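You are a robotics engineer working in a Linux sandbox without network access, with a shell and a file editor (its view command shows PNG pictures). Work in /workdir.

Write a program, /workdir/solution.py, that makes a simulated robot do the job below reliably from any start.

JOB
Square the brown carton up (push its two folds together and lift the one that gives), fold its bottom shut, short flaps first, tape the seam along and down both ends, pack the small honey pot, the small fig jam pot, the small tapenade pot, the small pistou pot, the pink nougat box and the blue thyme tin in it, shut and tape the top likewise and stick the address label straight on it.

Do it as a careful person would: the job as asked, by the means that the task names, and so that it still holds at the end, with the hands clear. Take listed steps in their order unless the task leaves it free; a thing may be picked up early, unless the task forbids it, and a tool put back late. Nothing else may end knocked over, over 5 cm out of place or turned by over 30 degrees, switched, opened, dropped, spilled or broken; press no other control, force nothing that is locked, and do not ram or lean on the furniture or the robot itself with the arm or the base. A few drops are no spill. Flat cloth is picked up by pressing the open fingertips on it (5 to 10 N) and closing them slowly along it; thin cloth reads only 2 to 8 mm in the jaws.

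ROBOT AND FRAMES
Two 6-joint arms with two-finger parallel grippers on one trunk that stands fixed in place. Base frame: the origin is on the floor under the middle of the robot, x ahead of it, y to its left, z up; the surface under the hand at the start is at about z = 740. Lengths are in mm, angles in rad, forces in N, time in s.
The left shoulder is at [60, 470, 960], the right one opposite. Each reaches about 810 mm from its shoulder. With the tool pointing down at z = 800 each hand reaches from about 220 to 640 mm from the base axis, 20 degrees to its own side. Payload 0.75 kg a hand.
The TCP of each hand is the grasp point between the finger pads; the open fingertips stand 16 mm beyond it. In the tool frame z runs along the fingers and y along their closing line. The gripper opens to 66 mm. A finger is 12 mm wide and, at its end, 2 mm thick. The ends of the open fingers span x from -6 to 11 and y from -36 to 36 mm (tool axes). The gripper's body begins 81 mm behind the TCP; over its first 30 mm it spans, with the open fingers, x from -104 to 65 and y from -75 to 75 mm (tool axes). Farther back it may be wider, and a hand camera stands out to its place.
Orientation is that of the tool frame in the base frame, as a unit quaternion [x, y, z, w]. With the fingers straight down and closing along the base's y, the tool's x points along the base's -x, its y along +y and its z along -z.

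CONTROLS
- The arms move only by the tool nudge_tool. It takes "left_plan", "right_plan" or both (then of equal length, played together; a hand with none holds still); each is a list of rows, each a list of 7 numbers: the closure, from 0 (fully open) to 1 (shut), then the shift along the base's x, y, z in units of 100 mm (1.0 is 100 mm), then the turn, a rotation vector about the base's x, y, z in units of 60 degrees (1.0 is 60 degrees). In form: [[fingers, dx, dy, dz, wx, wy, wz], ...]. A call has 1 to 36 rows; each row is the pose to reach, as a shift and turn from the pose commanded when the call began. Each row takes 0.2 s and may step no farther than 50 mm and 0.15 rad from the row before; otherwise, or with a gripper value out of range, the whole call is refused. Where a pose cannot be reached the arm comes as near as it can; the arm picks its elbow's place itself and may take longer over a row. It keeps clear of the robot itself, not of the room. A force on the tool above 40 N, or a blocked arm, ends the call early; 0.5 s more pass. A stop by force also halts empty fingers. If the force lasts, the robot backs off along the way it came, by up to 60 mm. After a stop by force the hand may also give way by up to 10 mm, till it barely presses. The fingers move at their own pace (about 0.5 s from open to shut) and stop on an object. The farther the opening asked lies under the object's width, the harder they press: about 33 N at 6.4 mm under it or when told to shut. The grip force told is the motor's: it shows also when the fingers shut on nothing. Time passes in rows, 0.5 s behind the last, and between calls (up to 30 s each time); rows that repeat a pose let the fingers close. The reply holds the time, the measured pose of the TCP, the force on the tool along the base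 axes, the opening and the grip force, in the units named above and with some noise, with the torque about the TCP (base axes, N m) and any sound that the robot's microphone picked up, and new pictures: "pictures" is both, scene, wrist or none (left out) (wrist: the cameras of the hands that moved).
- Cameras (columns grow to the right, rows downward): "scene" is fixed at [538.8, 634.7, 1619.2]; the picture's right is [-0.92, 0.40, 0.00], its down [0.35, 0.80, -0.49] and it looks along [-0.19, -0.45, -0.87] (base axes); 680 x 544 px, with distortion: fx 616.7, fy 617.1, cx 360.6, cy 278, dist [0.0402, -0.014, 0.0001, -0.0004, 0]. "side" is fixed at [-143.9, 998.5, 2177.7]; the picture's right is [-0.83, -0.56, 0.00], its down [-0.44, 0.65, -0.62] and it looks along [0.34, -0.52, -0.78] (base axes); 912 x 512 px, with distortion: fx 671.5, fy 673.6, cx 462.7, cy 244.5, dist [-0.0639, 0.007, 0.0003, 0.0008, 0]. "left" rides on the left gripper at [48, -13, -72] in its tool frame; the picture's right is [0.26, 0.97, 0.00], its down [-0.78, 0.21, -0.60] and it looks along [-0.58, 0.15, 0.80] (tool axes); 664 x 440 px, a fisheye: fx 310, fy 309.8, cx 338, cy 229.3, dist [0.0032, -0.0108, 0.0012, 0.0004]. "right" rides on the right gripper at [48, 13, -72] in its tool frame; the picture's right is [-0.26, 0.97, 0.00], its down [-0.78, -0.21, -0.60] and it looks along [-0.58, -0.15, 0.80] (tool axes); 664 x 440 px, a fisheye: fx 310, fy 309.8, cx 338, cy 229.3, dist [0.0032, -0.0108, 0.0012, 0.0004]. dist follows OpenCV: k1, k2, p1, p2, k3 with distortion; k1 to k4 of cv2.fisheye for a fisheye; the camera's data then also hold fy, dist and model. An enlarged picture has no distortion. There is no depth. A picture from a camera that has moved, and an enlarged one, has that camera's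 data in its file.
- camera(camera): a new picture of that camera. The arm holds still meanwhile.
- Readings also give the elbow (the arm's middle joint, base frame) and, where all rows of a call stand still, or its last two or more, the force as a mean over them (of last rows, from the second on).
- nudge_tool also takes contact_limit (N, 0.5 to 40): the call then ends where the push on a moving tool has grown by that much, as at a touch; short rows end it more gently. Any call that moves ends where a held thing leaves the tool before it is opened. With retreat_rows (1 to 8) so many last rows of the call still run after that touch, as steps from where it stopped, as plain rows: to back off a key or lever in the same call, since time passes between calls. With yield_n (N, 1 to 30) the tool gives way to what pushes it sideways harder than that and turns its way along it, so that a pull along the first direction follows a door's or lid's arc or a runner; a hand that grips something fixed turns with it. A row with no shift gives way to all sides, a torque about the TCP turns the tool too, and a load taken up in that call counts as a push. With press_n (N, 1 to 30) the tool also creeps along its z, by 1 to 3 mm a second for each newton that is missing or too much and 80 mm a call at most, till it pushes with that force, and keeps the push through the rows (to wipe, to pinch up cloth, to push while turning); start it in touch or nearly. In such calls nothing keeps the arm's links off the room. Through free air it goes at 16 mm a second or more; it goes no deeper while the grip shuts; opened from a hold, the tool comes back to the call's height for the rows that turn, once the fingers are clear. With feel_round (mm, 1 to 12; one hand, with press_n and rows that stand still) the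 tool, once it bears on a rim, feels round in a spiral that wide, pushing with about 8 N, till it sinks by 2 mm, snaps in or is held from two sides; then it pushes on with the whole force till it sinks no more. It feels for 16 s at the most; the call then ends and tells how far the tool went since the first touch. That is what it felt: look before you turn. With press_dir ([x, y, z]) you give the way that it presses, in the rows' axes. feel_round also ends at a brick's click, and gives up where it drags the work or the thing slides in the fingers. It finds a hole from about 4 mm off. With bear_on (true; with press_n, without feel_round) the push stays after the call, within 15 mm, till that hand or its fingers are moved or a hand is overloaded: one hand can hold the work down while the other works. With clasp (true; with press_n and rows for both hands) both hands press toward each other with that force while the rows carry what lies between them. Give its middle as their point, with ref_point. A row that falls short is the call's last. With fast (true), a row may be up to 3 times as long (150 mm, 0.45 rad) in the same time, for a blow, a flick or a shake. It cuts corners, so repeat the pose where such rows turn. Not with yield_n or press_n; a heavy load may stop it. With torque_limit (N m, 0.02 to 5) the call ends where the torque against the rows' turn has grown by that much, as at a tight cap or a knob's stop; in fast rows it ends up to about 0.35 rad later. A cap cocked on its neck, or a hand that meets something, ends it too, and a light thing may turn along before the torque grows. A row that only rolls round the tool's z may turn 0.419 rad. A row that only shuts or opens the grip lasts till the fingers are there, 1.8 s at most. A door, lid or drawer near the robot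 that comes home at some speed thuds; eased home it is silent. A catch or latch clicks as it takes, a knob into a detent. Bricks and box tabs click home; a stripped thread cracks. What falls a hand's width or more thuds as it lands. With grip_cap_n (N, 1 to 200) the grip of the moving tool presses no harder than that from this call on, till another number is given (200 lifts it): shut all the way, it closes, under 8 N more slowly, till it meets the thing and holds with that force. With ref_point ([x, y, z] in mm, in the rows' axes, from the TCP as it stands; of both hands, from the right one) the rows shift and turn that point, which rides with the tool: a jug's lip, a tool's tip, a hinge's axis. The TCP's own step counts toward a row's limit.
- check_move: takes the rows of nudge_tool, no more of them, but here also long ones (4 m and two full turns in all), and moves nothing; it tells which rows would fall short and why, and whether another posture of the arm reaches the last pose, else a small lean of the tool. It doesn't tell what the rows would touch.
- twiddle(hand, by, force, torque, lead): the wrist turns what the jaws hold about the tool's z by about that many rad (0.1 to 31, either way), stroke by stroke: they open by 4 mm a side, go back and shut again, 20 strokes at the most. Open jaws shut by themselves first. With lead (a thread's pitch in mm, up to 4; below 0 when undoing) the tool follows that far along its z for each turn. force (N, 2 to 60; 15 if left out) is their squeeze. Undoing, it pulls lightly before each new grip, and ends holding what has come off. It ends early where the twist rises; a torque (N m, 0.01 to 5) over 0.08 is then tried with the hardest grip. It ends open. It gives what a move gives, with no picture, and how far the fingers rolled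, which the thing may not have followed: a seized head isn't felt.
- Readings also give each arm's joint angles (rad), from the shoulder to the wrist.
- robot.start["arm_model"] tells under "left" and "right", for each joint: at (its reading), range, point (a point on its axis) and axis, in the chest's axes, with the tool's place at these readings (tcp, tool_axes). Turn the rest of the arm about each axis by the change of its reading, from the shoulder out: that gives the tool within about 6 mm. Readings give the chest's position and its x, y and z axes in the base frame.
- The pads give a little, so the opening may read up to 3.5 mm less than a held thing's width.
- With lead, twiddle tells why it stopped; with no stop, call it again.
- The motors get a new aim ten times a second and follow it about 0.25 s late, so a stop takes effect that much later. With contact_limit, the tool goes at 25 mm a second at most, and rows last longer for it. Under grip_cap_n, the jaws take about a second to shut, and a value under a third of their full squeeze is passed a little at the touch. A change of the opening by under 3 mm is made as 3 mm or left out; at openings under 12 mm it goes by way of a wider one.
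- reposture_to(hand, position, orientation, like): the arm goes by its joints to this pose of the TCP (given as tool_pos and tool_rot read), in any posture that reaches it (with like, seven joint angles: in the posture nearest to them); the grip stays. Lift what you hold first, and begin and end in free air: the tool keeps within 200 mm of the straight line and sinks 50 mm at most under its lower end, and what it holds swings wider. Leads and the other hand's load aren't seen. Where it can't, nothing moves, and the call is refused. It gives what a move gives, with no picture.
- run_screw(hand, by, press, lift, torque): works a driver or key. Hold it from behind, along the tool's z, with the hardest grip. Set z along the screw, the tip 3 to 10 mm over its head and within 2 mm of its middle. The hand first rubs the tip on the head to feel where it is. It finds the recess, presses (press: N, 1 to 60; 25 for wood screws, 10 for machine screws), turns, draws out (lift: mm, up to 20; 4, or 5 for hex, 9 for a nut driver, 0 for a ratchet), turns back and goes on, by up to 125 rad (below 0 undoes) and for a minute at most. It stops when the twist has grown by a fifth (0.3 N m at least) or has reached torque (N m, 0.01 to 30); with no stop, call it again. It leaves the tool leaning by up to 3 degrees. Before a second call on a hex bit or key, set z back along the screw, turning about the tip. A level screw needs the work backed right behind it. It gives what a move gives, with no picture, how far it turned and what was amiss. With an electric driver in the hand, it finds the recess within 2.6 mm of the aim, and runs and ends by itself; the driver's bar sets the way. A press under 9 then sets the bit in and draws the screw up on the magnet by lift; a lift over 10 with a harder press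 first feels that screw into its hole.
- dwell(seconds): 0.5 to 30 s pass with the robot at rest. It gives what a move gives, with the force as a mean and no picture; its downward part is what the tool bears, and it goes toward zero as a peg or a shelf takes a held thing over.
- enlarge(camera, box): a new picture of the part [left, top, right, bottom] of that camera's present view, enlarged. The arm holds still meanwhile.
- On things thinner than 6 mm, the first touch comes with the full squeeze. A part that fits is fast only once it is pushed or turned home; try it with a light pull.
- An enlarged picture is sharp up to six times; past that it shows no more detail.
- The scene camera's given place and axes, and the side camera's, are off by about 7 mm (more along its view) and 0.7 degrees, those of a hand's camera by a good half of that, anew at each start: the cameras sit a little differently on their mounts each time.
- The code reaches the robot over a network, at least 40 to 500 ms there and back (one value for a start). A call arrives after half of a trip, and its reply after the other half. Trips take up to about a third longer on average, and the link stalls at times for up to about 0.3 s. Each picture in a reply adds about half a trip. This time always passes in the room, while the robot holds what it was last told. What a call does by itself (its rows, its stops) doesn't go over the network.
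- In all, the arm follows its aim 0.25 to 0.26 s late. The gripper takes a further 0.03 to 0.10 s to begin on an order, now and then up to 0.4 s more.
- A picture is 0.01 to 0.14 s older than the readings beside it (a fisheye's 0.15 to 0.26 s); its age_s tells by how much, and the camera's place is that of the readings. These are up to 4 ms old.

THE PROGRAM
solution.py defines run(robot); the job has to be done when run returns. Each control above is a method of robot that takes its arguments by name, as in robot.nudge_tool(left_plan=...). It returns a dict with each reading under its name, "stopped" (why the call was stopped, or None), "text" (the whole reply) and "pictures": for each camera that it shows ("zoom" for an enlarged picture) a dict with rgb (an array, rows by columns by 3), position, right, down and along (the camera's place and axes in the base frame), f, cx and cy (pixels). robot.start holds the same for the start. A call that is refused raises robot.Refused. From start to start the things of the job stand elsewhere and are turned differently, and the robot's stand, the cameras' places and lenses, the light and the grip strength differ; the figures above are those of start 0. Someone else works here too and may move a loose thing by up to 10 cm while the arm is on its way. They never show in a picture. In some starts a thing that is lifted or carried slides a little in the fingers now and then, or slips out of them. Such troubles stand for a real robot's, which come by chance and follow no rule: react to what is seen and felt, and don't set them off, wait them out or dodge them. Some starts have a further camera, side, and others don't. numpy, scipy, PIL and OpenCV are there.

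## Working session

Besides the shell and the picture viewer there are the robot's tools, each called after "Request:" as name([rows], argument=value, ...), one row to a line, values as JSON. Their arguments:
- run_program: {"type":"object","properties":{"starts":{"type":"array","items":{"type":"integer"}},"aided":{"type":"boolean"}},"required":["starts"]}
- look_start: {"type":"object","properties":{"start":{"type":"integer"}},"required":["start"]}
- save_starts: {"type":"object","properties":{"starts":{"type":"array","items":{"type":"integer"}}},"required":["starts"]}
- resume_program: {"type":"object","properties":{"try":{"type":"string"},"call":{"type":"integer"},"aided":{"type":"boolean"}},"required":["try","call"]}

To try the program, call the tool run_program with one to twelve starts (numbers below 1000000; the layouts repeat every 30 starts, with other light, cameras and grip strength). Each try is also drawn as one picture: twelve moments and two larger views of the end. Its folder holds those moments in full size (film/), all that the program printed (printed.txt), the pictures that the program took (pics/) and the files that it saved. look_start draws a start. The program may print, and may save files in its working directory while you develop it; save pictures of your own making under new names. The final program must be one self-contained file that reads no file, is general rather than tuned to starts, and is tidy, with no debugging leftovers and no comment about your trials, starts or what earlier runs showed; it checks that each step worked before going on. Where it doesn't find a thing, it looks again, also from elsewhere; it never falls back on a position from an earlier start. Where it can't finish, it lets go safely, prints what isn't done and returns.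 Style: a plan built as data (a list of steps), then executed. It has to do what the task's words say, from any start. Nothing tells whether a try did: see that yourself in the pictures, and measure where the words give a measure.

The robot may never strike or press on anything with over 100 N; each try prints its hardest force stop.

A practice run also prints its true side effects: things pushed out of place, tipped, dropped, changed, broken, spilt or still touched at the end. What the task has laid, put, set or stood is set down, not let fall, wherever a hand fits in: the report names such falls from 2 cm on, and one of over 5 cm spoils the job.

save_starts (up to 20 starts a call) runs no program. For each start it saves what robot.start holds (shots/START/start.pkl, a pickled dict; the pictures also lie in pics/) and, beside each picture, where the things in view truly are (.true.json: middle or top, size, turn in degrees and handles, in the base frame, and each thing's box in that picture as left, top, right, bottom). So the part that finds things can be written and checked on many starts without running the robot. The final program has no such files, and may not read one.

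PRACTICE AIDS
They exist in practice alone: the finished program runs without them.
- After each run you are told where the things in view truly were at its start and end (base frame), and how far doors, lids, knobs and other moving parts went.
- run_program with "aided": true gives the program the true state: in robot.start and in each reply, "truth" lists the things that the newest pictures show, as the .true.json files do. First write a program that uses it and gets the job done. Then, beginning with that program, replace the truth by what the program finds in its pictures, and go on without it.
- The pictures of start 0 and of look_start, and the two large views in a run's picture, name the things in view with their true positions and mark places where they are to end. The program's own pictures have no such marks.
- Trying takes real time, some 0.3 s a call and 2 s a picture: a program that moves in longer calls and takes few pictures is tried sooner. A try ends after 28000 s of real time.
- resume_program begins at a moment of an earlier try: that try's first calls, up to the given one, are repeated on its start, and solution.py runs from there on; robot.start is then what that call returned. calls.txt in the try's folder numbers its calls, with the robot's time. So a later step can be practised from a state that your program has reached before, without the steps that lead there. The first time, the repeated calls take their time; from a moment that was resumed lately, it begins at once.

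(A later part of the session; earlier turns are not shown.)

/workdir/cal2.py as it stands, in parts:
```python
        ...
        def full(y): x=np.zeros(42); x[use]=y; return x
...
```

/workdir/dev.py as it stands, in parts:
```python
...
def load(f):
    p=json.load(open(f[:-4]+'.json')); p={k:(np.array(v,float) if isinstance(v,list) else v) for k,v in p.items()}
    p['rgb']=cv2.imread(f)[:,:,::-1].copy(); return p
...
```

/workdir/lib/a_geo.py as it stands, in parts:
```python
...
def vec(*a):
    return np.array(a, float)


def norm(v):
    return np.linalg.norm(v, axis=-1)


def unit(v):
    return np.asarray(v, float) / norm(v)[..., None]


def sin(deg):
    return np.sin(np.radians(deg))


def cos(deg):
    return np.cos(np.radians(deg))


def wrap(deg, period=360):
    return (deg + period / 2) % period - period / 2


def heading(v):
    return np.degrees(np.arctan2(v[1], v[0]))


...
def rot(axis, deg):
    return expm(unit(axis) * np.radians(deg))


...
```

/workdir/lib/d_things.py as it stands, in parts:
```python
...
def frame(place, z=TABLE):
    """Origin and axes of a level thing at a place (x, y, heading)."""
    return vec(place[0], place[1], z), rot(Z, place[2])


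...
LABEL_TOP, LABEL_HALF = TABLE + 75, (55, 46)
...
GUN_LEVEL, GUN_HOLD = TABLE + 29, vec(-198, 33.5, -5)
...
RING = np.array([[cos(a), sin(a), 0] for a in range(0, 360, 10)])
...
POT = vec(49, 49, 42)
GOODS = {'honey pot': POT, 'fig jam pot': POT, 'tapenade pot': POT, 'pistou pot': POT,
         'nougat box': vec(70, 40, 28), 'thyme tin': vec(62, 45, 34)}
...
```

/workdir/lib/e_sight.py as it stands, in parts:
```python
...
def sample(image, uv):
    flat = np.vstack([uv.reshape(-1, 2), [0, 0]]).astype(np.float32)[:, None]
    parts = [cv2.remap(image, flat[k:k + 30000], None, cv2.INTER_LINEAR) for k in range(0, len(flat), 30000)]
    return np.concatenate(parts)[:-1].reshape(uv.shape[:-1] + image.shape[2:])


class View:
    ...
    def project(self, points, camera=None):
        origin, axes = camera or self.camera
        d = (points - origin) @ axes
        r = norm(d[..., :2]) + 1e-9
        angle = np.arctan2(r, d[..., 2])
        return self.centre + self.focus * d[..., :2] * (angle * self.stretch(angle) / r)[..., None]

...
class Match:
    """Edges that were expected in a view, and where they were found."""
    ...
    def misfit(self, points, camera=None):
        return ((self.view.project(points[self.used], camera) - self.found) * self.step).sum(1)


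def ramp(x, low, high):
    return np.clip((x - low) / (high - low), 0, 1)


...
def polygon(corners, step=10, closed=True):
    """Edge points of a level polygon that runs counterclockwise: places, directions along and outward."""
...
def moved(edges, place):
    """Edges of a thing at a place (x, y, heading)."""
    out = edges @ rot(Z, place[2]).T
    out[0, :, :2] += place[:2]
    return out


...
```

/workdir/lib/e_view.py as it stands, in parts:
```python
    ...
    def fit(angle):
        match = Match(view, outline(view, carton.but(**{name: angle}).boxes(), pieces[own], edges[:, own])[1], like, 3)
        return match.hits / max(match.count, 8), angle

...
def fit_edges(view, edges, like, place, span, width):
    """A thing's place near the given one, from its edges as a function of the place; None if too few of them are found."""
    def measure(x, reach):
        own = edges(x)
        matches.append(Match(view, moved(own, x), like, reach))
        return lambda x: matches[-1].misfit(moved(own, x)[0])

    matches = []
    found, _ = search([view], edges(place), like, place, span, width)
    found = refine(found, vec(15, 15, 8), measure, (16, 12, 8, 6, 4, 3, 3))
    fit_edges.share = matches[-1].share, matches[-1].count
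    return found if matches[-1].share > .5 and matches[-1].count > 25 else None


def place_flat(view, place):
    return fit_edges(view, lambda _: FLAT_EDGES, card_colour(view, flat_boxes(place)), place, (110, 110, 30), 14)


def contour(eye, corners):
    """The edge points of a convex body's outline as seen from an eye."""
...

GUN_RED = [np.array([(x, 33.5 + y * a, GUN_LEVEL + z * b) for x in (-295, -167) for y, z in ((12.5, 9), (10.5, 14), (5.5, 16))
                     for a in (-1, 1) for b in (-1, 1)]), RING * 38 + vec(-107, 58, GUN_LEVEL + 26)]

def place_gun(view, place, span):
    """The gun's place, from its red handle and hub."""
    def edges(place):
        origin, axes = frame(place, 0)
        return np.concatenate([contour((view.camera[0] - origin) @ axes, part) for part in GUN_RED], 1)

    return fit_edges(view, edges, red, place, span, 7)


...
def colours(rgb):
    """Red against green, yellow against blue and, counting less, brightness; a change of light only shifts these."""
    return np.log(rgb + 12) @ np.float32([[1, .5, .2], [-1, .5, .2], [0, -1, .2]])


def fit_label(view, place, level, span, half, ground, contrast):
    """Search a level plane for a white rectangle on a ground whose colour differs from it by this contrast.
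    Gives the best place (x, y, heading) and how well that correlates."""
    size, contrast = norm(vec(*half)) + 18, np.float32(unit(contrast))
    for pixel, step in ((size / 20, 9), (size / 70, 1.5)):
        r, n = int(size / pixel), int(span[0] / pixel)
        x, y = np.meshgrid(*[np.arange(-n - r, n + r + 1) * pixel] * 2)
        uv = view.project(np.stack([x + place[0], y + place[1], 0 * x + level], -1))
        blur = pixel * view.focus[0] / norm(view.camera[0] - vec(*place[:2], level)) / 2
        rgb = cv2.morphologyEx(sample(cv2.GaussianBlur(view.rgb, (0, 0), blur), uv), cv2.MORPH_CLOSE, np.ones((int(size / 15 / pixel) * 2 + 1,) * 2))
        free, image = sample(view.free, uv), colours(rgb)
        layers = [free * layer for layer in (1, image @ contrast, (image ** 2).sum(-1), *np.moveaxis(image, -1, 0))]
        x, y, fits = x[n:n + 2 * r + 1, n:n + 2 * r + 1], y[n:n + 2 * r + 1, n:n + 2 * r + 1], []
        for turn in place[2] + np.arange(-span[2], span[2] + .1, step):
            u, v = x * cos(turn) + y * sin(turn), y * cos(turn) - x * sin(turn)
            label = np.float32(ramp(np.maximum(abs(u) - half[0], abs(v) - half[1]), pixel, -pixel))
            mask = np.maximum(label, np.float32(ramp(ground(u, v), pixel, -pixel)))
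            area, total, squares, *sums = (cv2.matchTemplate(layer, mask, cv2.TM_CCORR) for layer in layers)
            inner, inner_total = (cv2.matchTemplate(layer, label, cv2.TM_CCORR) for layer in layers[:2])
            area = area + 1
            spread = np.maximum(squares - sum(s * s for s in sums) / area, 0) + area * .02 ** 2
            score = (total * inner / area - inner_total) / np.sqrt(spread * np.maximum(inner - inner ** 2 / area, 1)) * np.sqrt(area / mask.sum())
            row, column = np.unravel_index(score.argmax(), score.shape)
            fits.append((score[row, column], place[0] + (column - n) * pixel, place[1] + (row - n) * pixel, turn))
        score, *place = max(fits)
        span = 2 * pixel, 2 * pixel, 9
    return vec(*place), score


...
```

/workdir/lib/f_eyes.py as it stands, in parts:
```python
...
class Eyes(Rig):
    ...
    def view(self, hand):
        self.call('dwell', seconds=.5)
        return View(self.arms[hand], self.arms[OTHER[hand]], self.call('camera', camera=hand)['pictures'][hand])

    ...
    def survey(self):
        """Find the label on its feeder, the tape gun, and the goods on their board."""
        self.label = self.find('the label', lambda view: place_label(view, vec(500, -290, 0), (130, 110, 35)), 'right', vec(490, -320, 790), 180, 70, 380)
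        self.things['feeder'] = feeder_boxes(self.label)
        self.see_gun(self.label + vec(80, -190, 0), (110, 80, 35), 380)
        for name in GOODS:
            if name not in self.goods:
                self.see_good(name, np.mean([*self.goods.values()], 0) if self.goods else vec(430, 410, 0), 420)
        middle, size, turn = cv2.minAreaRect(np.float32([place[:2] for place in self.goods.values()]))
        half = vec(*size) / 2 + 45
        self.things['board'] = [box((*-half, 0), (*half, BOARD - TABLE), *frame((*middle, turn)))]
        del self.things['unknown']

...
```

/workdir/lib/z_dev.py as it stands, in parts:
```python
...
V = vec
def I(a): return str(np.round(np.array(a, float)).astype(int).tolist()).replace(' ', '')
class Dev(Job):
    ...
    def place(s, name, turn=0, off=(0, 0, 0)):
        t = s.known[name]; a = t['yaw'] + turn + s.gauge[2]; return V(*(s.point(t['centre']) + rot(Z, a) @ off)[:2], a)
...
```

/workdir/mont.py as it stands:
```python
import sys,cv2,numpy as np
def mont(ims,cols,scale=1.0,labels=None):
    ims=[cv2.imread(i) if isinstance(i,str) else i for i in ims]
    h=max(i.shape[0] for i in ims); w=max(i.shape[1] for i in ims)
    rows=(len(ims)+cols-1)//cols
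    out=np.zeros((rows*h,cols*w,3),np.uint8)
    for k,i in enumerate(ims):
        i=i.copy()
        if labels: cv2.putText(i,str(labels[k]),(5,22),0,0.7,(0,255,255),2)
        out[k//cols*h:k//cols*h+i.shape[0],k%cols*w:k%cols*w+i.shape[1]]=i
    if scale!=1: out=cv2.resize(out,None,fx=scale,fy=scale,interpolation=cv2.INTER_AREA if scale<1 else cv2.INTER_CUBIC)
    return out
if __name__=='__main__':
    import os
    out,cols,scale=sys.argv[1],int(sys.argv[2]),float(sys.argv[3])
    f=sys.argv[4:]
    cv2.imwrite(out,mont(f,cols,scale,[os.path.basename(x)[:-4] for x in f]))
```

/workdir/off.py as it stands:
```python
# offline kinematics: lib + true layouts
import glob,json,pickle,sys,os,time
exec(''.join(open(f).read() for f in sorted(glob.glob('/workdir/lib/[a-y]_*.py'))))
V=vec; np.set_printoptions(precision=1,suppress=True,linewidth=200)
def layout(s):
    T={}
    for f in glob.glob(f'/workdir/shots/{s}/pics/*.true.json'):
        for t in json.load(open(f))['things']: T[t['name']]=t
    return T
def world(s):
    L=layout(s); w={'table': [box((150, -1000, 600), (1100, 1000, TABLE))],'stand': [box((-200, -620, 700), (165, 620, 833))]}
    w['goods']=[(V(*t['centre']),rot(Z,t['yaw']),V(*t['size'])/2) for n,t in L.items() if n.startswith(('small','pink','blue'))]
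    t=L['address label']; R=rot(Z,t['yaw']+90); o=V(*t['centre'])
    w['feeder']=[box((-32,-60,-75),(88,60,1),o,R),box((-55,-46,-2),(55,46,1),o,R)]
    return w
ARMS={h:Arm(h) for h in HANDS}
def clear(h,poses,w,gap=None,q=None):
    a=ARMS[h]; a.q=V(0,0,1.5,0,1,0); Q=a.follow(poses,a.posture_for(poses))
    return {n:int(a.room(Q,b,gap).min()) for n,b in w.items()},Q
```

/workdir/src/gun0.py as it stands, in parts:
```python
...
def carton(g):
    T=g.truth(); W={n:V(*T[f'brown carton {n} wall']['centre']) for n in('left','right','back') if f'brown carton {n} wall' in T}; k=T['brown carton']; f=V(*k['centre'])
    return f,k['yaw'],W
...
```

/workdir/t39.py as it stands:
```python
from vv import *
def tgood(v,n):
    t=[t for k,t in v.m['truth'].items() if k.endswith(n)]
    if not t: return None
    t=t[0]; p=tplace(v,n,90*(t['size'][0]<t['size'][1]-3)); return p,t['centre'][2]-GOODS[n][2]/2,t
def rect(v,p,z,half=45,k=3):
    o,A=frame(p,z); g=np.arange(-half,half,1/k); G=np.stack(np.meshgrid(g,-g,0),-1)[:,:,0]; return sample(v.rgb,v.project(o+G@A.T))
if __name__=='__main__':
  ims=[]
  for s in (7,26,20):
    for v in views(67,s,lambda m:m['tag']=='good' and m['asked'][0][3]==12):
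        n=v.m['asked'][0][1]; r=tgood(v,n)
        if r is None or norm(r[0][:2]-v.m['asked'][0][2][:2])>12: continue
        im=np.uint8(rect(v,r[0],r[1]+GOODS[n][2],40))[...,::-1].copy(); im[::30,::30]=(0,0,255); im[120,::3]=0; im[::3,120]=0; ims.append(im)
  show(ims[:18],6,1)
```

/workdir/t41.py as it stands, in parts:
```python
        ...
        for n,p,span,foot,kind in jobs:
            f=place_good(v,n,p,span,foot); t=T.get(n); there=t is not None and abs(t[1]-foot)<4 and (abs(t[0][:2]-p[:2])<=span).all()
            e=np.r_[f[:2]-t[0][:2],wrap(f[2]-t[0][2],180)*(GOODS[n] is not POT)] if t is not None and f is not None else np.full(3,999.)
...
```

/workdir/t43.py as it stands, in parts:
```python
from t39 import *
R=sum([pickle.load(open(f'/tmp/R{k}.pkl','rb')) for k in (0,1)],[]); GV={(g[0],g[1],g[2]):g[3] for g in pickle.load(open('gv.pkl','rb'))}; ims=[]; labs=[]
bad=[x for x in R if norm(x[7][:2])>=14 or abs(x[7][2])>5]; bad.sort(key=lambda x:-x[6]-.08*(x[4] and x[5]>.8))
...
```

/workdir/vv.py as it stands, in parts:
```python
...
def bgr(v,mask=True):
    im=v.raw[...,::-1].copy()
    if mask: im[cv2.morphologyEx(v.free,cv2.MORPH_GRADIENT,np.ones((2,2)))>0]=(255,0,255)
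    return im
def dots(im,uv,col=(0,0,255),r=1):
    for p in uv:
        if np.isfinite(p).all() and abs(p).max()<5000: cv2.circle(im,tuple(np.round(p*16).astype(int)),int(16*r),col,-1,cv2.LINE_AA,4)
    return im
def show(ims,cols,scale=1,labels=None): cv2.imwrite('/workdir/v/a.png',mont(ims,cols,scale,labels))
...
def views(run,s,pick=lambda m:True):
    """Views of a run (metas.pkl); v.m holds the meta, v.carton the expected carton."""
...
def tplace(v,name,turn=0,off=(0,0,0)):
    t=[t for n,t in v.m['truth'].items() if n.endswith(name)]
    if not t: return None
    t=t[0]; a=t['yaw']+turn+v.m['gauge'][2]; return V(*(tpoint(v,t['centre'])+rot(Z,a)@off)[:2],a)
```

View /workdir/v/a.png

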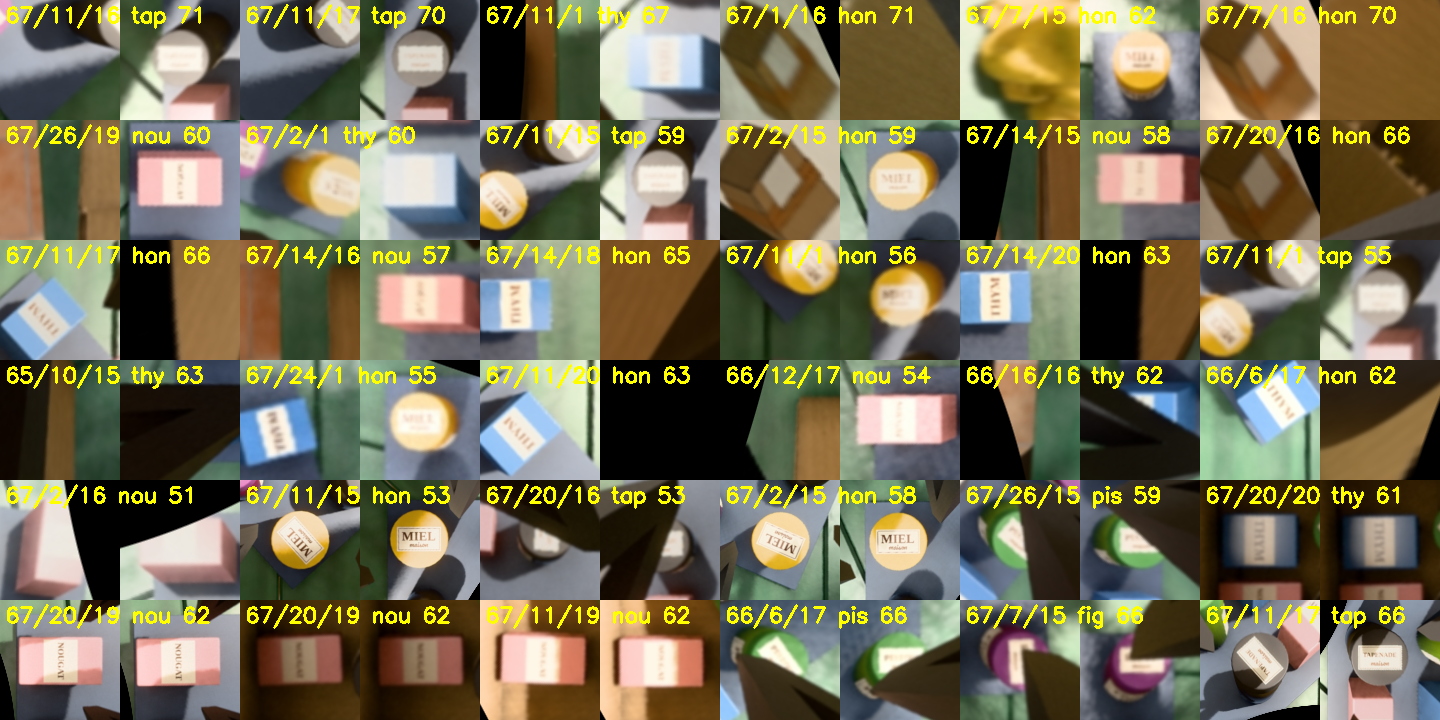

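```bash
cd /workdir && python3 - <<'P'
p='lib/e_view.py'; s=open(p).read()
s=s[:s.index("def fit_label(")]+'''def label_fits(view, place, level, span, half, ground, contrast, pixel, step):
    """Search a level plane for a white rectangle on a ground whose colour differs from it by this contrast.
    Gives the best separate fits as (correlation, place)."""
    size = norm(vec(*half)) + 18
    r, n = int(size / pixel), int(span[0] / pixel)
    x, y = np.meshgrid(*[np.arange(-n - r, n + r + 1) * pixel] * 2)
    uv = view.project(np.stack([x + place[0], y + place[1], 0 * x + level], -1))
    blur = pixel * view.focus[0] / norm(view.camera[0] - vec(*place[:2], level)) / 3
    rgb = cv2.morphologyEx(sample(cv2.GaussianBlur(view.rgb, (0, 0), blur), uv), cv2.MORPH_CLOSE, np.ones((int(size / 15 / pixel) * 2 + 1,) * 2))
    free, image = sample(view.free, uv), colours(rgb)
    layers = [free * layer for layer in (1, image @ np.float32(unit(contrast)), (image ** 2).sum(-1), *np.moveaxis(image, -1, 0))]
    x, y = (a[n:n + 2 * r + 1, n:n + 2 * r + 1] for a in (x, y))
    turns, scores = place[2] + np.arange(-span[2], span[2] + .1, step), []
    for turn in turns:
        u, v = x * cos(turn) + y * sin(turn), y * cos(turn) - x * sin(turn)
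        label = np.float32(ramp(np.maximum(abs(u) - half[0], abs(v) - half[1]), pixel, -pixel))
        mask = np.maximum(label, np.float32(ramp(ground(u, v), 0, -2 * pixel)))
        area, total, squares, *sums = (cv2.matchTemplate(layer, mask, cv2.TM_CCORR) + 1e-3 for layer in layers)
        inner, inner_total = (cv2.matchTemplate(layer, label, cv2.TM_CCORR) for layer in layers[:2])
        spread = np.maximum(squares - sum(s * s for s in sums) / area, 0) + mask.sum() * .02 ** 2
        scores.append((total * inner / area - inner_total) * np.sqrt(abs(area) / mask.sum() / spread / np.maximum(inner - inner ** 2 / area, 1)))
    best, turn = np.max(scores, 0), turns[np.argmax(scores, 0)]
    peaks = np.argwhere(best == cv2.dilate(best, np.ones((r, r))))
    return sorted(((best[j, i], (place[0] + (i - n) * pixel, place[1] + (j - n) * pixel, turn[j, i])) for j, i in peaks), reverse=True)


def find_labels(view, place, level, span, half, ground, contrast):
    """The likeliest places of such a label, searched coarsely and then finely."""
    pixel = norm(vec(*half)) / 11
    return [label_fits(view, rough, level, (2 * pixel, 2 * pixel, 9), half, ground, contrast, pixel / 3.5, 1.5)[0]
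            for _, rough in label_fits(view, place, level, span, half, ground, contrast, pixel, 9)[:8]]


LID_CONTRAST = {'honey pot': (9, 138, -29), 'fig jam pot': (49, -32, -38), 'tapenade pot': (7, 3, -73), 'pistou pot': (-49, 25, -40),
                'nougat box': (18, 4, -6), 'thyme tin': (-31, -47, -13)}
LID_LABEL = {'nougat box': (14, 18), 'thyme tin': (12.5, 20)}


def place_good(view, name, place, span, foot):
    """The place of one of the goods that stands at this height; a pot has no heading."""
    size, half = GOODS[name], LID_LABEL.get(name, (18.5, 10.5))
    x, y = size[:2] / 2
    rim = np.stack([RING * 23.7, RING]) if size is POT else polygon([(-x, -y, 0), (x, -y, 0), (x, y, 0), (-x, y, 0)], 5)[[0, 2]]

    def top(u, v):
        return np.hypot(u, v) - 23 if size is POT else np.maximum(abs(u) - x, abs(v) - y) + 1

    out = []
    for score, found in find_labels(view, vec(*place[:2], 0), foot + size[2], (span, span, 90), half, top, LID_CONTRAST[name]):
        origin, axes = frame(found, foot + size[2])
        at = lambda p: view.project(origin + p @ axes.T)
        inside, outside, label = (colours(sample(view.rgb, at(p))) for p in (rim[0] - 3.5 * rim[1], rim[0] + 3.5 * rim[1], RING * [half[0] - 4, half[1] - 3, 0]))
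        out.append((score, vec(*found), norm(inside - outside), np.median(label, 0), np.median(inside[abs(rim[1][:, int(size is POT)]) > .6], 0), sample(view.free, at(rim[0])).mean()))
    return out
'''
open(p,'w').write(s)
s=open('t41.py').read()
s=s[:s.index("            f=place_good")]+'''            t=T.get(n); there=t is not None and abs(t[1]-foot)<4 and (abs(t[0][:2]-p[:2])<=span).all(); C=[]
            for c in place_good(v,n,p,span,foot):
                f=c[1]; C.append((np.r_[f[:2]-t[0][:2],wrap(f[2]-t[0][2],180)*(GOODS[n] is not POT)] if t is not None else np.full(3,999.),*c))
            R.append((v.name,v.n,n,kind,there,t[2] if t else 0,C))
pickle.dump(R,open(f'/tmp/R{part}.pkl','wb')); print(time.time()-t0,len(R))
'''; open('t41.py','w').write(s)
P
cat > t44.py <<'P'
from off import *
R=sum([pickle.load(open(f'/tmp/R{k}.pkl','rb')) for k in (0,1)],[]); I=lambda a:str(np.round(a).astype(int).tolist()).replace(' ','')
def feat(n,c):
    e,score,f,d,lab,ring,free=c; k=ring-lab
    return [score,np.percentile(d,35),lab[0],lab[1],lab[2],unit(k)@unit(LID_CONTRAST[n]),norm(k),free]
print('ncc rim labU labW labL cos |k| free')
for n in GOODS:
    T=np.array([feat(n,c) for x in R if x[2]==n for c in x[6] if norm(c[0][:2])<5 and abs(c[0][2])<8 and x[5]>.9]); F=np.array([feat(n,c) for x in R if x[2]==n for c in x[6] if norm(c[0][:2])>14 and c[1]>.45])
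    print(n,len(T),len(F),'not among candidates',[(x[0],round(x[5],1)) for x in R if x[2]==n and x[4] and x[5]>.9 and not any(norm(c[0][:2])<5 for c in x[6])])
    for q in(0,4,50,100): print('  T',q,I(100*np.percentile(T,q,axis=0)))
    for q in(5,50,95,100): print('  F',q,I(100*np.percentile(F,q,axis=0)))
P
export OMP_NUM_THREADS=1; python3 t41.py 0 2>&1 | tail -1 & python3 t41.py 1 2>&1 | tail -1; wait; python3 t44.py
```

```text
202.95402264595032 279
235.6071093082428 330
ncc rim labU labW labL cos |k| free
honey pot 46 255 not among candidates []
  T 0 [50,18,-5,1,287,94,18,100]
  T 4 [53,25,-3,4,297,96,22,100]
  T 50 [89,52,5,10,329,98,40,100]
  T 100 [93,177,20,38,335,100,193,100]
  F 5 [46,1,-40,-50,242,55,7,56]
  F 50 [49,5,-8,-16,305,90,37,100]
  F 95 [64,39,26,67,331,98,82,100]
  F 100 [72,88,42,136,335,100,123,100]
fig jam pot 50 114 not among candidates [('66/6/18', 1.0), ('67/14/19', 1.0)]
  T 0 [77,32,-5,1,279,94,34,100]
  T 4 [84,35,-4,4,292,94,35,100]
  T 50 [91,56,4,9,329,100,60,100]
  T 100 [94,116,21,41,333,100,130,100]
  F 5 [45,1,-27,3,292,57,5,70]
  F 50 [49,3,1,8,328,73,23,100]
  F 95 [57,45,10,18,334,96,83,100]
  F 100 [58,55,13,21,335,100,105,100]
tapenade pot 58 583 not among candidates [('66/6/20', 0.9)]
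  T 0 [67,13,-6,-1,300,92,17,100]
  T 4 [81,17,-5,2,310,97,20,100]
  T 50 [90,32,3,8,330,99,57,100]
  T 100 [93,81,18,34,335,100,116,100]
  F 5 [46,1,-32,-10,254,82,5,62]
  F 50 [52,3,-16,7,304,97,9,100]
  F 95 [61,12,5,33,329,100,66,100]
  F 100 [72,88,41,96,333,100,125,100]
pistou pot 63 318 not among candidates [('67/26/20', 1.0), ('66/6/20', 1.0), ('67/14/19', 1.0), ('67/24/19', 1.0)]
  T 0 [80,31,-7,1,298,89,28,100]
  T 4 [82,34,-5,2,305,94,38,100]
  T 50 [91,53,4,9,330,99,64,100]
  T 100 [94,94,20,40,335,100,125,100]
  F 5 [45,1,-30,-1,248,52,5,58]
  F 50 [49,4,-3,8,321,86,13,100]
  F 95 [55,31,24,34,334,99,74,100]
  F 100 [61,46,47,50,335,100,112,100]
nougat box 69 155 not among candidates []
  T 0 [44,5,-7,-2,290,89,7,82]
  T 4 [56,14,-5,-1,312,94,10,99]
  T 50 [91,46,3,7,330,100,21,100]
  T 100 [94,97,16,32,335,100,65,100]
  F 5 [45,0,-33,2,253,59,4,52]
  F 50 [49,2,-10,13,313,85,12,100]
  F 95 [58,6,21,28,329,97,94,100]
  F 100 [63,66,28,72,331,99,126,100]
thyme tin 77 335 not among candidates []
  T 0 [57,10,-8,-4,312,84,8,98]
  T 4 [66,14,-7,-2,323,93,12,100]
  T 50 [93,45,2,7,331,100,55,100]
  T 100 [95,143,13,22,335,100,97,100]
  F 5 [45,0,0,7,242,26,8,49]
  F 50 [51,2,23,45,297,88,49,94]
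  F 95 [63,13,37,118,327,98,120,100]
  F 100 [70,38,48,173,332,100,168,100]
```

```bash
cd /workdir && cat > t45.py <<'P'
exec(open('t44.py').read().split("print('ncc")[0])
def sc(n,c):
    s,rim,u,w,l,co,k,fr=feat(n,c); return s*ramp(rim,.03,.15)*ramp(co,.8,.9)*ramp(abs(u-.07),.3,.18)*ramp(abs(w-.2),.4,.26)*ramp(fr,.6,.9)*ramp(l,2.6,2.8)
for kind in('wide','hover','in'):
  for n in GOODS:
    T=sorted(int(100*sc(n,c)) for x in R if x[2]==n and x[3]==kind for c in x[6] if norm(c[0][:2])<5 and abs(c[0][2])<8 and x[5]>.9); F=sorted((int(100*sc(n,c)),x[0],I(c[0])) for x in R if x[2]==n and x[3]==kind for c in x[6] if norm(c[0][:2])>5 or abs(c[0][2])>8)
    print(kind,n,T[:6],F[-3:])
P
python3 t45.py
```

```text
wide honey pot [49, 52, 53, 53, 80, 80] [(66, '67/20/16', '[233,55,0]'), (70, '67/7/16', '[202,45,0]'), (71, '67/1/16', '[249,62,0]')]
wide fig jam pot [76, 84, 86, 87, 87, 88] [(2, '67/24/16', '[154,-37,0]'), (3, '67/14/15', '[176,-45,0]'), (15, '67/11/18', '[19,378,0]')]
wide tapenade pot [67, 80, 82, 86, 87, 87] [(46, '67/7/18', '[110,212,0]'), (48, '67/11/1', '[-32,-34,0]'), (50, '67/7/18', '[68,258,0]')]<string>:33: RuntimeWarning: invalid value encountered in divide
Traceback (most recent call last):
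  File "/workdir/t45.py", line 6, in <module>
    T=sorted(int(100*sc(n,c)) for x in R if x[2]==n and x[3]==kind for c in x[6] if norm(c[0][:2])<5 and abs(c[0][2])<8 and x[5]>.9); F=sorted((int(100*sc(n,c)),x[0],I(c[0])) for x in R if x[2]==n and x[3]==kind for c in x[6] if norm(c[0][:2])>5 or abs(c[0][2])>8)
                                                                                                                                        ~~~~~~^^^^^^^^^^^^^^^^^^^^^^^^^^^^^^^^^^^^^^^^^^^^^^^^^^^^^^^^^^^^^^^^^^^^^^^^^^^^^^^^^^^^^^^^^^^^^^^^^^^^^^^^^^^^^^^^^^^^^^^^^^
  File "/workdir/t45.py", line 6, in <genexpr>
    T=sorted(int(100*sc(n,c)) for x in R if x[2]==n and x[3]==kind for c in x[6] if norm(c[0][:2])<5 and abs(c[0][2])<8 and x[5]>.9); F=sorted((int(100*sc(n,c)),x[0],I(c[0])) for x in R if x[2]==n and x[3]==kind for c in x[6] if norm(c[0][:2])>5 or abs(c[0][2])>8)
                                                                                                                                                ~~~^^^^^^^^^^^^^
ValueError: cannot convert float NaN to integer
```

```bash
cd /workdir && sed -i 's/unit(k)@unit(LID/k\/(norm(k)+1e-6)@unit(LID/' t44.py && python3 t45.py | tail -15
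```

```text
wide pistou pot [84, 85, 88, 88, 89, 89] [(19, '66/13/17', '[-114,-76,0]'), (22, '67/1/18', '[-59,120,0]'), (28, '66/16/17', '[-116,-74,0]')]
wide nougat box [9, 44, 51, 52, 57, 58] [(10, '67/7/1', '[144,-41,-63]'), (19, '66/13/15', '[87,165,59]'), (43, '66/6/19', '[1,-5,1]')]
wide thyme tin [32, 57, 59, 63, 77, 79] [(28, '67/24/19', '[-4,-91,-5]'), (31, '67/14/15', '[-68,0,-19]'), (40, '66/12/16', '[-61,27,-12]')]
hover honey pot [53, 59, 78, 79, 86, 88] []
hover fig jam pot [79, 89, 91, 92, 93, 93] []
hover tapenade pot [67, 80, 86, 87, 87, 90] []
hover pistou pot [80, 81, 89, 89] []
hover nougat box [64, 88, 91, 91, 92, 92] []
hover thyme tin [81, 84, 86, 88, 89, 93] []
in honey pot [90, 90, 91, 91, 91, 92] [(0, '67/26/15', '[20,-32,0]'), (0, '67/7/15', '[-17,-32,0]'), (0, '67/7/15', '[16,34,0]')]
in fig jam pot [85, 87, 89, 90, 90, 91] [(0, '67/26/16', '[-30,-22,0]'), (0, '67/26/16', '[-37,14,0]'), (0, '67/7/16', '[-32,-20,0]')]
in tapenade pot [84, 84, 88, 88, 88, 89] [(0, '67/24/17', '[27,-32,0]'), (0, '67/26/17', '[24,-33,0]'), (0, '67/7/17', '[-33,-23,0]')]
in pistou pot [74, 82, 86, 86, 87, 89] [(0, '67/26/18', '[-10,-35,0]'), (0, '67/26/18', '[23,26,0]'), (0, '67/7/18', '[-32,-34,0]')]
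in nougat box [57, 62, 70, 70, 73, 76] []
in thyme tin [27, 69, 71, 72, 76, 82] [(0, '67/26/20', '[-36,31,-55]'), (0, '67/7/20', '[-34,34,-56]'), (0, '67/7/20', '[23,34,73]')]
```

```bash
cd /workdir && python3 - <<'P'
p='lib/e_view.py'; s=open(p).read()
s=s.replace("np.ones((int(size / 15 / pixel) * 2 + 1,) * 2))","np.ones((int(2.3 / pixel + .5) * 2 + 1,) * 2))")
s=s.replace("pixel = norm(vec(*half)) / 11","pixel = np.sqrt(norm(vec(*half))) / 2.4").replace("def find_labels(view, place, level, span, half, ground, contrast):","def find_labels(view, place, level, span, half, ground, contrast, count):").replace("pixel, 9)[:8]]","pixel, 9)[:count]]")
a=s.index("    out = []\n    for score")
s=s[:a]+'''    def judge(score, found):
        """The correlation, marked down unless a rim lies round the label, and label and top have their colours."""
        origin, axes = frame(found, foot + size[2])
        uv = [view.project(origin + p @ axes.T) for p in (rim[0] - 3.5 * rim[1], rim[0] + 3.5 * rim[1], RING * [half[0] - 4, half[1] - 3, 0])]
        inside, outside, label = (colours(sample(view.rgb, p)) for p in uv)
        label = np.median(label, 0)
        contrast = np.median(inside[abs(rim[1][:, int(size is POT)]) > .6], 0) - label + 1e-6
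        return score * (ramp(np.percentile(norm(inside - outside), 35), .03, .15) * ramp(unit(contrast) @ unit(LID_CONTRAST[name]), .78, .88)
                        * ramp(abs(label[0] - .07), .33, .21) * ramp(abs(label[1] - .2), .45, .3) * ramp(sample(view.free, uv[0]).mean(), .5, .8))

    fits = find_labels(view, vec(*place[:2], 0), foot + size[2], (span, span, 90), half, top, LID_CONTRAST[name], 1 + span // 40)
    score, found = max((judge(*fit), fit[1]) for fit in fits)
    place_good.score = score
    return vec(*found) * [1, 1, size is not POT] if score > (.5 if span > 50 else .35) else None


def place_label(view, place, span, level=LABEL_TOP):
    """The address label's place: on its dark feeder or, at another level, on the carton."""
    def feeder(u, v):
        return np.maximum(abs(u - 28) - 59, abs(v) - 60) - 2

    def card(u, v):
        return np.maximum(abs(u) - LABEL_HALF[0] - 16, abs(v) - LABEL_HALF[1] - 10)

    ground, contrast = (feeder, (0, -.2, -1)) if level == LABEL_TOP else (card, (.4, 1, -.6))
    score, found = max(find_labels(view, place, level, span, LABEL_HALF, ground, contrast, 3))
    place_label.score = score
    return vec(*found) if score > .0 else None
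'''
open(p,'w').write(s)
P
cat > t46.py <<'P'
from t39 import *
ims=[];labs=[]; what=sys.argv[1]; E=[]
for d in sorted(glob.glob('runs/06[4567]_start*')):
    run,s=int(d[5:8]),int(d.split('start')[1]); o=[]
    for v in views(run,s,lambda m:m['h']=='right' and m['tag'] in('survey','flat','gun','label','held') or m['tag']=='label'):
        a=v.m.get('asked',[None])[0]; t0=time.time()
        if what=='flat' and v.tag=='flat':
            t=tplace(v,'brown carton',90); f=place_flat(v,v.m['flat']+vec(40,-50,10)*(len(E)%2)); sc=fit_edges.share[0]
        elif what=='label' and v.tag in('survey','label'):
            t=tplace(v,'address label',90); args=a[1:] if a else (vec(500,-290,0),(130,110,35)); f=place_label(v,*args); sc=place_label.score
        elif what=='gun' and v.tag in('survey','gun'):
            t=tplace(v,'red tape gun',0,(141.5,-50.5,0)); l=tplace(v,'address label',90)
            if t is None and a: t=a[1] if v.m['step']>1 else None
            if t is None or (a is None and l is None): continue
            args=a[1:] if a else (l+vec(80,-190,0),(110,80,35)); f=place_gun(v,*args); sc=fit_edges.share[0]
            if f is not None: f,t=(np.r_[(frame(p)[0]+frame(p)[1]@GUN_HOLD)[:2],p[2]] for p in (f,t))
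        else: continue
        if t is None: continue
        e=f-t if f is not None else np.full(3,99.); E.append(e); o.append('%d:%s%d'%(v.m['step'],I(e),100*sc))
        if f is None or (abs(e)>(4,4,2)).any() or sc<.6: ims.append(bgr(v)[:330,60:620]); labs.append(v.name+I(e))
    print(run,s,*o)
E=np.array([e for e in E if abs(e).max()<20]); print(len(E),E.mean(0),E.std(0),'%.1fs'%(time.time()-t0))
if ims: show(ims[:12],4,.66,labs[:12])
P
export OMP_NUM_THREADS=1; python3 t46.py flat | tail -22 | tr '\n' ';' ; echo; python3 t46.py label| tr '\n' ';'; cp v/a.png v/b.png; echo; python3 t46.py gun| tr '\n' ';'
```

```text
64 10 2:[1,0,0]100 2:[-2,0,1]89;64 16 2:[0,0,0]97 2:[-1,0,1]101;64 18 2:[0,0,0]101 2:[0,0,0]101;64 23 2:[0,0,0]98 2:[0,-1,0]95;64 5 2:[0,0,0]100 2:[-1,0,0]98;65 10 2:[1,0,0]99 2:[2,0,0]100;65 16 2:[-1,0,0]97 2:[-1,0,0]98;65 18 2:[0,0,0]101 2:[0,0,0]98;65 24 2:[0,0,0]103 2:[-1,0,0]99;66 12 2:[0,0,0]101 2:[0,0,0]101;66 13 2:[0,0,0]100 2:[-3,0,0]94;66 16 2:[0,0,0]99 2:[0,0,0]99;66 6 2:[-7,0,0]56 2:[0,0,0]92;67 1 2:[0,0,0]100 2:[1,-1,1]93;67 11 2:[0,0,0]99 2:[-1,-1,0]91;67 14 2:[-3,0,0]88 2:[-3,0,1]90;67 2 2:[0,0,0]102 2:[0,0,0]92;67 20 2:[0,0,0]96 2:[-1,0,1]94;67 24 2:[0,0,0]101 2:[0,0,0]100;67 26 2:[0,0,0]101 2:[1,0,0]102;67 7 2:[1,0,0]98 2:[1,0,0]98;42 [-0.4 -0.1  0.1] [1.4 0.3 0.3] 0.0s;
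64 10 1:[3,-1,1]79;64 16 1:[2,1,0]81;64 18 1:[1,1,-1]59;64 23 1:[1,0,-1]59;64 5 1:[0,-1,-1]66;65 10 1:[3,-1,1]79;65 16 1:[2,1,0]81;65 18 1:[1,0,-1]59;65 24 1:[-2,-2,-1]72;66 12 1:[1,0,1]78;66 13 1:[1,-1,-1]69;66 16 1:[1,0,0]81;66 6 1:[29,-13,-1]54;67 1 1:[3,0,-1]85;67 11 1:[2,-2,0]59;67 14 1:[2,0,-1]80 27:[2,0,1]88 27:[1,-1,-1]83;67 2 1:[3,4,-2]72;67 20 1:[2,0,1]71;67 24 1:[-2,-2,-1]81;67 26 1:[2,-2,0]73 27:[1,0,-1]84 27:[0,0,0]83;67 7 1:[1,0,0]75 27:[1,-1,0]71 27:[0,-1,0]82;26 [ 1.2 -0.3 -0.2] [1.2 1.2 0.7] 0.1s;
64 10 1:[7,-1,2]90;64 16 1:[3,1,1]98;64 18 1:[1,0,1]95;64 23 1:[2,0,1]93;64 5 1:[0,0,1]89;65 10 1:[7,-2,2]93;65 16 1:[3,1,1]97;65 18 1:[1,0,1]96;65 24 1:[-1,-1,0]96;66 12 1:[2,0,2]100;66 13 1:[1,0,1]93;66 16 1:[3,1,1]96;66 6 1:[1,0,1]69;67 1 1:[4,0,1]90 8:[4,1,1]86 8:[4,0,2]55 24:[7,2,2]89 24:[4,0,1]55;67 11 1:[3,-2,1]84 8:[3,-1,1]82 8:[99,99,99]48;67 14 1:[2,0,1]88 8:[1,0,1]91 8:[3,-1,1]52 24:[7,2,2]86 24:[4,-2,1]53;67 2 1:[2,1,1]80 8:[3,2,1]88 8:[3,0,1]53;67 20 1:[4,0,1]79 8:[4,0,1]78 8:[99,99,99]45;67 24 1:[-2,-1,1]71 8:[-1,-1,1]94 8:[-3,-2,1]51;67 26 1:[1,0,1]91 8:[1,0,1]61 8:[0,-1,2]52 24:[-1,2,2]86 24:[1,-1,2]52;67 7 1:[2,0,1]87 8:[3,0,1]93 8:[2,-1,1]52 24:[5,2,1]86 24:[2,-1,1]53;43 [ 2.4 -0.   1.2] [2.3 1.1 0.3] 0.0s;
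```

```bash
cd /workdir && cat > t47.py <<'P'
from t39 import *
ims=[];labs=[]
for run,s,step,k in ((67,11,8,1),(67,1,24,0),(64,10,1,0),(67,20,8,1)):
    v=[v for v in views(run,s,lambda m:m['h']=='right' and m['tag'] in('gun','survey') and m['step']==step)][k]; t=tplace(v,'red tape gun',0,(141.5,-50.5,0)); t=v.m['gun'] if t is None else t
    f=fit_edges.__globals__; o,A=frame(t,0); e=np.concatenate([contour((v.camera[0]-o)@A,p) for p in GUN_RED],1); im=bgr(v,False); dots(im,v.project(moved(e,t)[0]),(255,255,0),.9); ims.append(im[:300,160:520]); labs.append(v.name)
for run,s in((66,6),(67,2),(67,11),(64,18)):
    v=views(run,s,lambda m:m['h']=='right' and m['tag'] in('label','survey'))[0]; f=place_label(v,vec(500,-290,0),(130,110,35)); t=tplace(v,'address label',90)
    im=np.uint8(rect(v,t,LABEL_TOP,120,1.5))[:300,:,::-1].copy(); P=moved(polygon([(-55,-46,0),(55,-46,0),(55,46,0),(-55,46,0)],5),f)[0]; P=(P-frame(t,0)[0])@frame(t,0)[1]; dots(im,np.c_[180+1.5*P[:,0],180-1.5*P[:,1]]); ims.append(im); labs.append(v.name)
show(ims,4,1.05,labs)
P
python3 t47.py
```

```text
(no output)
```

View /workdir/v/a.png

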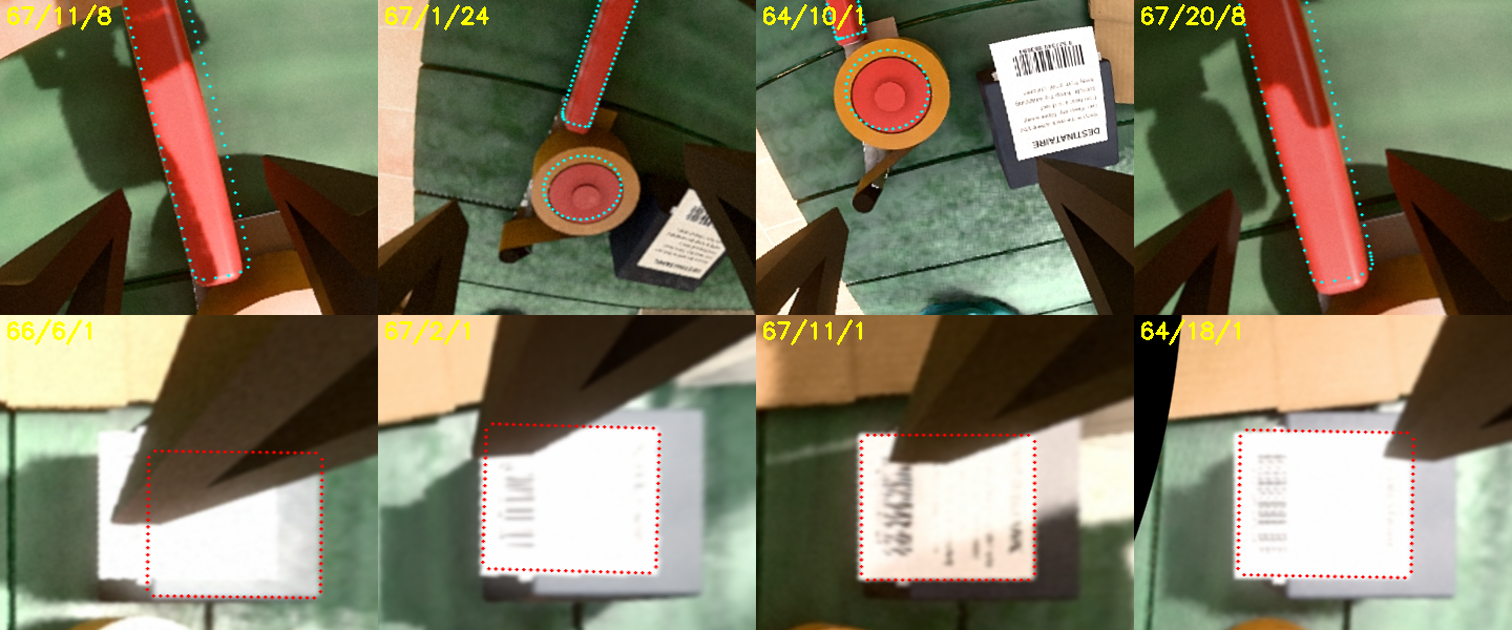

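```bash
cd /workdir && cat > t48.py <<'P'
from t39 import *
L=[]
for d in sorted(glob.glob('runs/06[4567]_start*')):
    run,s=int(d[5:8]),int(d.split('start')[1])
    for v in views(run,s,lambda m:m['h']=='right' and m['tag'] in('survey','gun')):
        t=tplace(v,'red tape gun',0,(141.5,-50.5,0)); a=v.m.get('asked',[None])[0]
        if t is None and a and v.m['step']>1: t=a[1]
        if t is not None: L.append((v,t))
def shape(p):
    x0,x1,yc,w,h,r,hx,hy,hr,hz,zc=p
    return [np.array([(x,yc+(w-r+r*cos(k))*a,GUN_LEVEL+zc+(h-r+r*sin(k))*b) for x in(x0,x1) for k in(0,45,90) for a in(-1,1) for b in(-1,1)]),RING*hr+vec(hx,hy,GUN_LEVEL+hz)]
p=V(-295,-165,33.5,11,15,5,-105,59,37,26,0); D=np.zeros((len(L),3))
for it,reach in enumerate((10,7,5,4,3,3)):
    rows=[]
    for k,(v,t) in enumerate(L):
        o,A=frame(t+D[k],0); eye=(v.camera[0]-o)@A; S=shape(p); e=np.concatenate([contour(eye,q) for q in S],1); m=Match(v,moved(e,t+D[k]),red,reach)
        # each edge point as a convex mix of two corners
        P=np.vstack(S); W=np.zeros((e.shape[1],len(P)))
        for i,(q,al) in enumerate(zip(e[0],e[1])):
            u=(P-q)@al; dd=norm(P-q-u[:,None]*al); on=np.flatnonzero(dd<1e-3); a,b=on[u[on].argmin()],on[u[on].argmax()]; W[i,a]+=u[b]/(u[b]-u[a]); W[i,b]+=-u[a]/(u[b]-u[a])
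        rows.append((m,W))
    def res(x):
        P=np.vstack(shape(x[:11])); d=x[11:].reshape(-1,3); r=[m.misfit((W@P)@rot(Z,(t+e)[2]).T+V(*(t+e)[:2],0)) for (m,W),(v,t),e in zip(rows,L,d)]
        hold=d[:,:2]+np.radians(d[:,2:])*V(-33,-198)
        return np.concatenate(r+[hold.ravel()/3,d[:,2]/.7,hold.mean(0)*20,[d[:,2].mean()*40,(x[10])*2]])
    o=least_squares(res,np.r_[p,D.ravel()],loss='soft_l1',max_nfev=6); p,D=o.x[:11],o.x[11:].reshape(-1,3); print(p,np.median(abs(o.fun)),np.mean([m.share for m,W in rows]))
P
export OMP_NUM_THREADS=1; time python3 t48.py
```

```text
[-294.8 -164.9   32.7   11.4   15.2    4.8 -105.    59.4   37.4   26.1    0.1] 0.7033322991440385 0.5227124892355863
[-294.8 -164.9   32.9   11.3   15.2    4.8 -105.    59.5   37.5   26.1    0.1] 0.6321593528688128 0.6701081353245245
[-292.4 -165.4   32.6   11.1   20.3    8.4 -105.4   59.8   37.8   26.5   -0.7] 0.2737604634570331 0.7754209090104978
[-292.1 -165.6   33.2   11.    20.3    8.2 -105.5   60.1   37.8   26.6   -0.5] 0.21097889395687913 0.9581386741968534
[-292.  -165.6   32.9   11.    20.3    8.2 -105.6   59.9   37.8   26.7   -0.3] 0.1844322998608125 0.9683617185181258
[-292.  -165.7   32.8   11.    20.3    8.2 -105.7   59.9   37.8   26.8   -0.2] 0.18598553246413857 0.9702118380660781
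real	0m13.489s
user	0m13.286s
sys	0m0.212s
```

```bash
cd /workdir && python3 - <<'P'
p='lib/e_view.py'; s=open(p).read()
a=s.index("GUN_RED = "); b=s.index("def place_gun")
s=s[:a]+'''GUN_RED = [np.array([(x, 33 + y * a, GUN_LEVEL + z * b) for x in (-292, -165.7) for y, z in ((11, 12), (8.6, 17.9), (2.8, 20.3))
                     for a in (-1, 1) for b in (-1, 1)]), RING * 37.8 + vec(-105.7, 60, GUN_LEVEL + 26.8)]


'''+s[b:]
s=s.replace("    fit_edges.share = matches[-1].share, matches[-1].count\n    return found if matches[-1].share > .5 and","    fit_edges.share = matches[-1].share, matches[-1].count\n    return found if matches[-1].share > .62 and")
a=s.index("    score, found = max(find_labels(view, place, level")
s=s[:a]+'''    for score, found in sorted(find_labels(view, place, level, span, LABEL_HALF, ground, contrast, 3), reverse=True):
        points, _, out = moved(polygon([(x * LABEL_HALF[0], y * LABEL_HALF[1], level) for x, y in ((-1, -1), (1, -1), (1, 1), (-1, 1))]), found)
        uv = view.project(points - 4 * out), view.project(points + 4 * out)
        edge = (sample(view.rgb, uv[0]) - sample(view.rgb, uv[1]))[:, 2] > 10
        place_label.score = score, (edge * sample(view.free, uv[1])).mean()
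        if score > .45 and (edge * sample(view.free, uv[1])).mean() > .62:
            return vec(*found)
    return None
'''
open(p,'w').write(s)
p='lib/f_eyes.py'; s=open(p).read()
s=s.replace("'right', vec(490, -320, 790), 180, 70, 380)","'right', vec(500, -285, LABEL_TOP), 180, 70, 420)")
open(p,'w').write(s)
P
sed -i 's/f=place_label(v,\*args); sc=place_label.score/f=place_label(v,*args); sc=place_label.score[1]/' t46.py
export OMP_NUM_THREADS=1; python3 t46.py label| tr '\n' ';'; echo; python3 t46.py gun| tr '\n' ';'
cat > t49.py <<'P'
from vv import *
ims=[];labs=[]
for s in (7,14,26):
    for v in views(67,s,lambda m:m['tag']=='held'): ims.append(bgr(v)); labs.append(v.name)
show(ims,3,.7,labs)
P
python3 t49.py
```

```text
64 10 1:[3,-1,1]80;64 16 1:[2,1,0]99;64 18 1:[1,1,-1]91;64 23 1:[1,0,-1]72;64 5 1:[99,99,99]20;65 10 1:[3,-1,1]79;65 16 1:[2,1,0]99;65 18 1:[1,0,-1]91;65 24 1:[-2,-2,-1]87;66 12 1:[1,0,1]83;66 13 1:[1,-1,-1]70;66 16 1:[1,0,0]100;66 6 1:[99,99,99]12;67 1 1:[3,0,-1]87;67 11 1:[2,-2,0]75;67 14 1:[2,0,-1]79 27:[2,0,1]100 27:[1,-1,-1]100;67 2 1:[3,4,-2]68;67 20 1:[2,0,1]100;67 24 1:[-2,-2,-1]100;67 26 1:[2,-2,0]81 27:[1,0,-1]100 27:[0,0,0]100;67 7 1:[1,0,0]100 27:[1,-1,0]100 27:[0,-1,0]100;25 [ 1.3 -0.3 -0.2] [1.3 1.2 0.7] 0.1s;
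64 10 1:[5,-1,1]92;64 16 1:[1,1,0]98;64 18 1:[-1,0,0]95;64 23 1:[0,0,0]96;64 5 1:[-2,0,0]97;65 10 1:[6,-1,1]95;65 16 1:[1,1,0]97;65 18 1:[-1,0,0]94;65 24 1:[-3,-1,-1]98;66 12 1:[0,1,0]90;66 13 1:[-1,0,0]97;66 16 1:[1,1,0]97;66 6 1:[-2,0,0]82;67 1 1:[2,0,0]98 8:[2,0,0]98 8:[1,0,0]98 24:[4,2,1]100 24:[1,0,0]100;67 11 1:[1,-2,0]93 8:[1,-1,0]96 8:[0,-2,0]97;67 14 1:[-1,0,0]99 8:[-1,0,0]100 8:[0,-1,0]98 24:[5,2,1]100 24:[1,-1,0]98;67 2 1:[0,1,0]94 8:[1,1,0]96 8:[0,0,0]95;67 20 1:[2,0,0]85 8:[2,0,0]95 8:[2,0,0]92;67 24 1:[-5,-1,-1]92 8:[-4,-1,-1]101 8:[-6,-1,-1]98;67 26 1:[-2,-1,0]100 8:[-2,0,0]73 8:[-2,-1,0]101 24:[-3,2,1]100 24:[-2,-1,0]101;67 7 1:[0,0,0]95 8:[0,0,0]100 8:[-1,-1,0]100 24:[3,2,0]100 24:[0,-1,0]100;45 [ 0.  -0.2  0. ] [2.4 1.  0.4] 0.0s;
```

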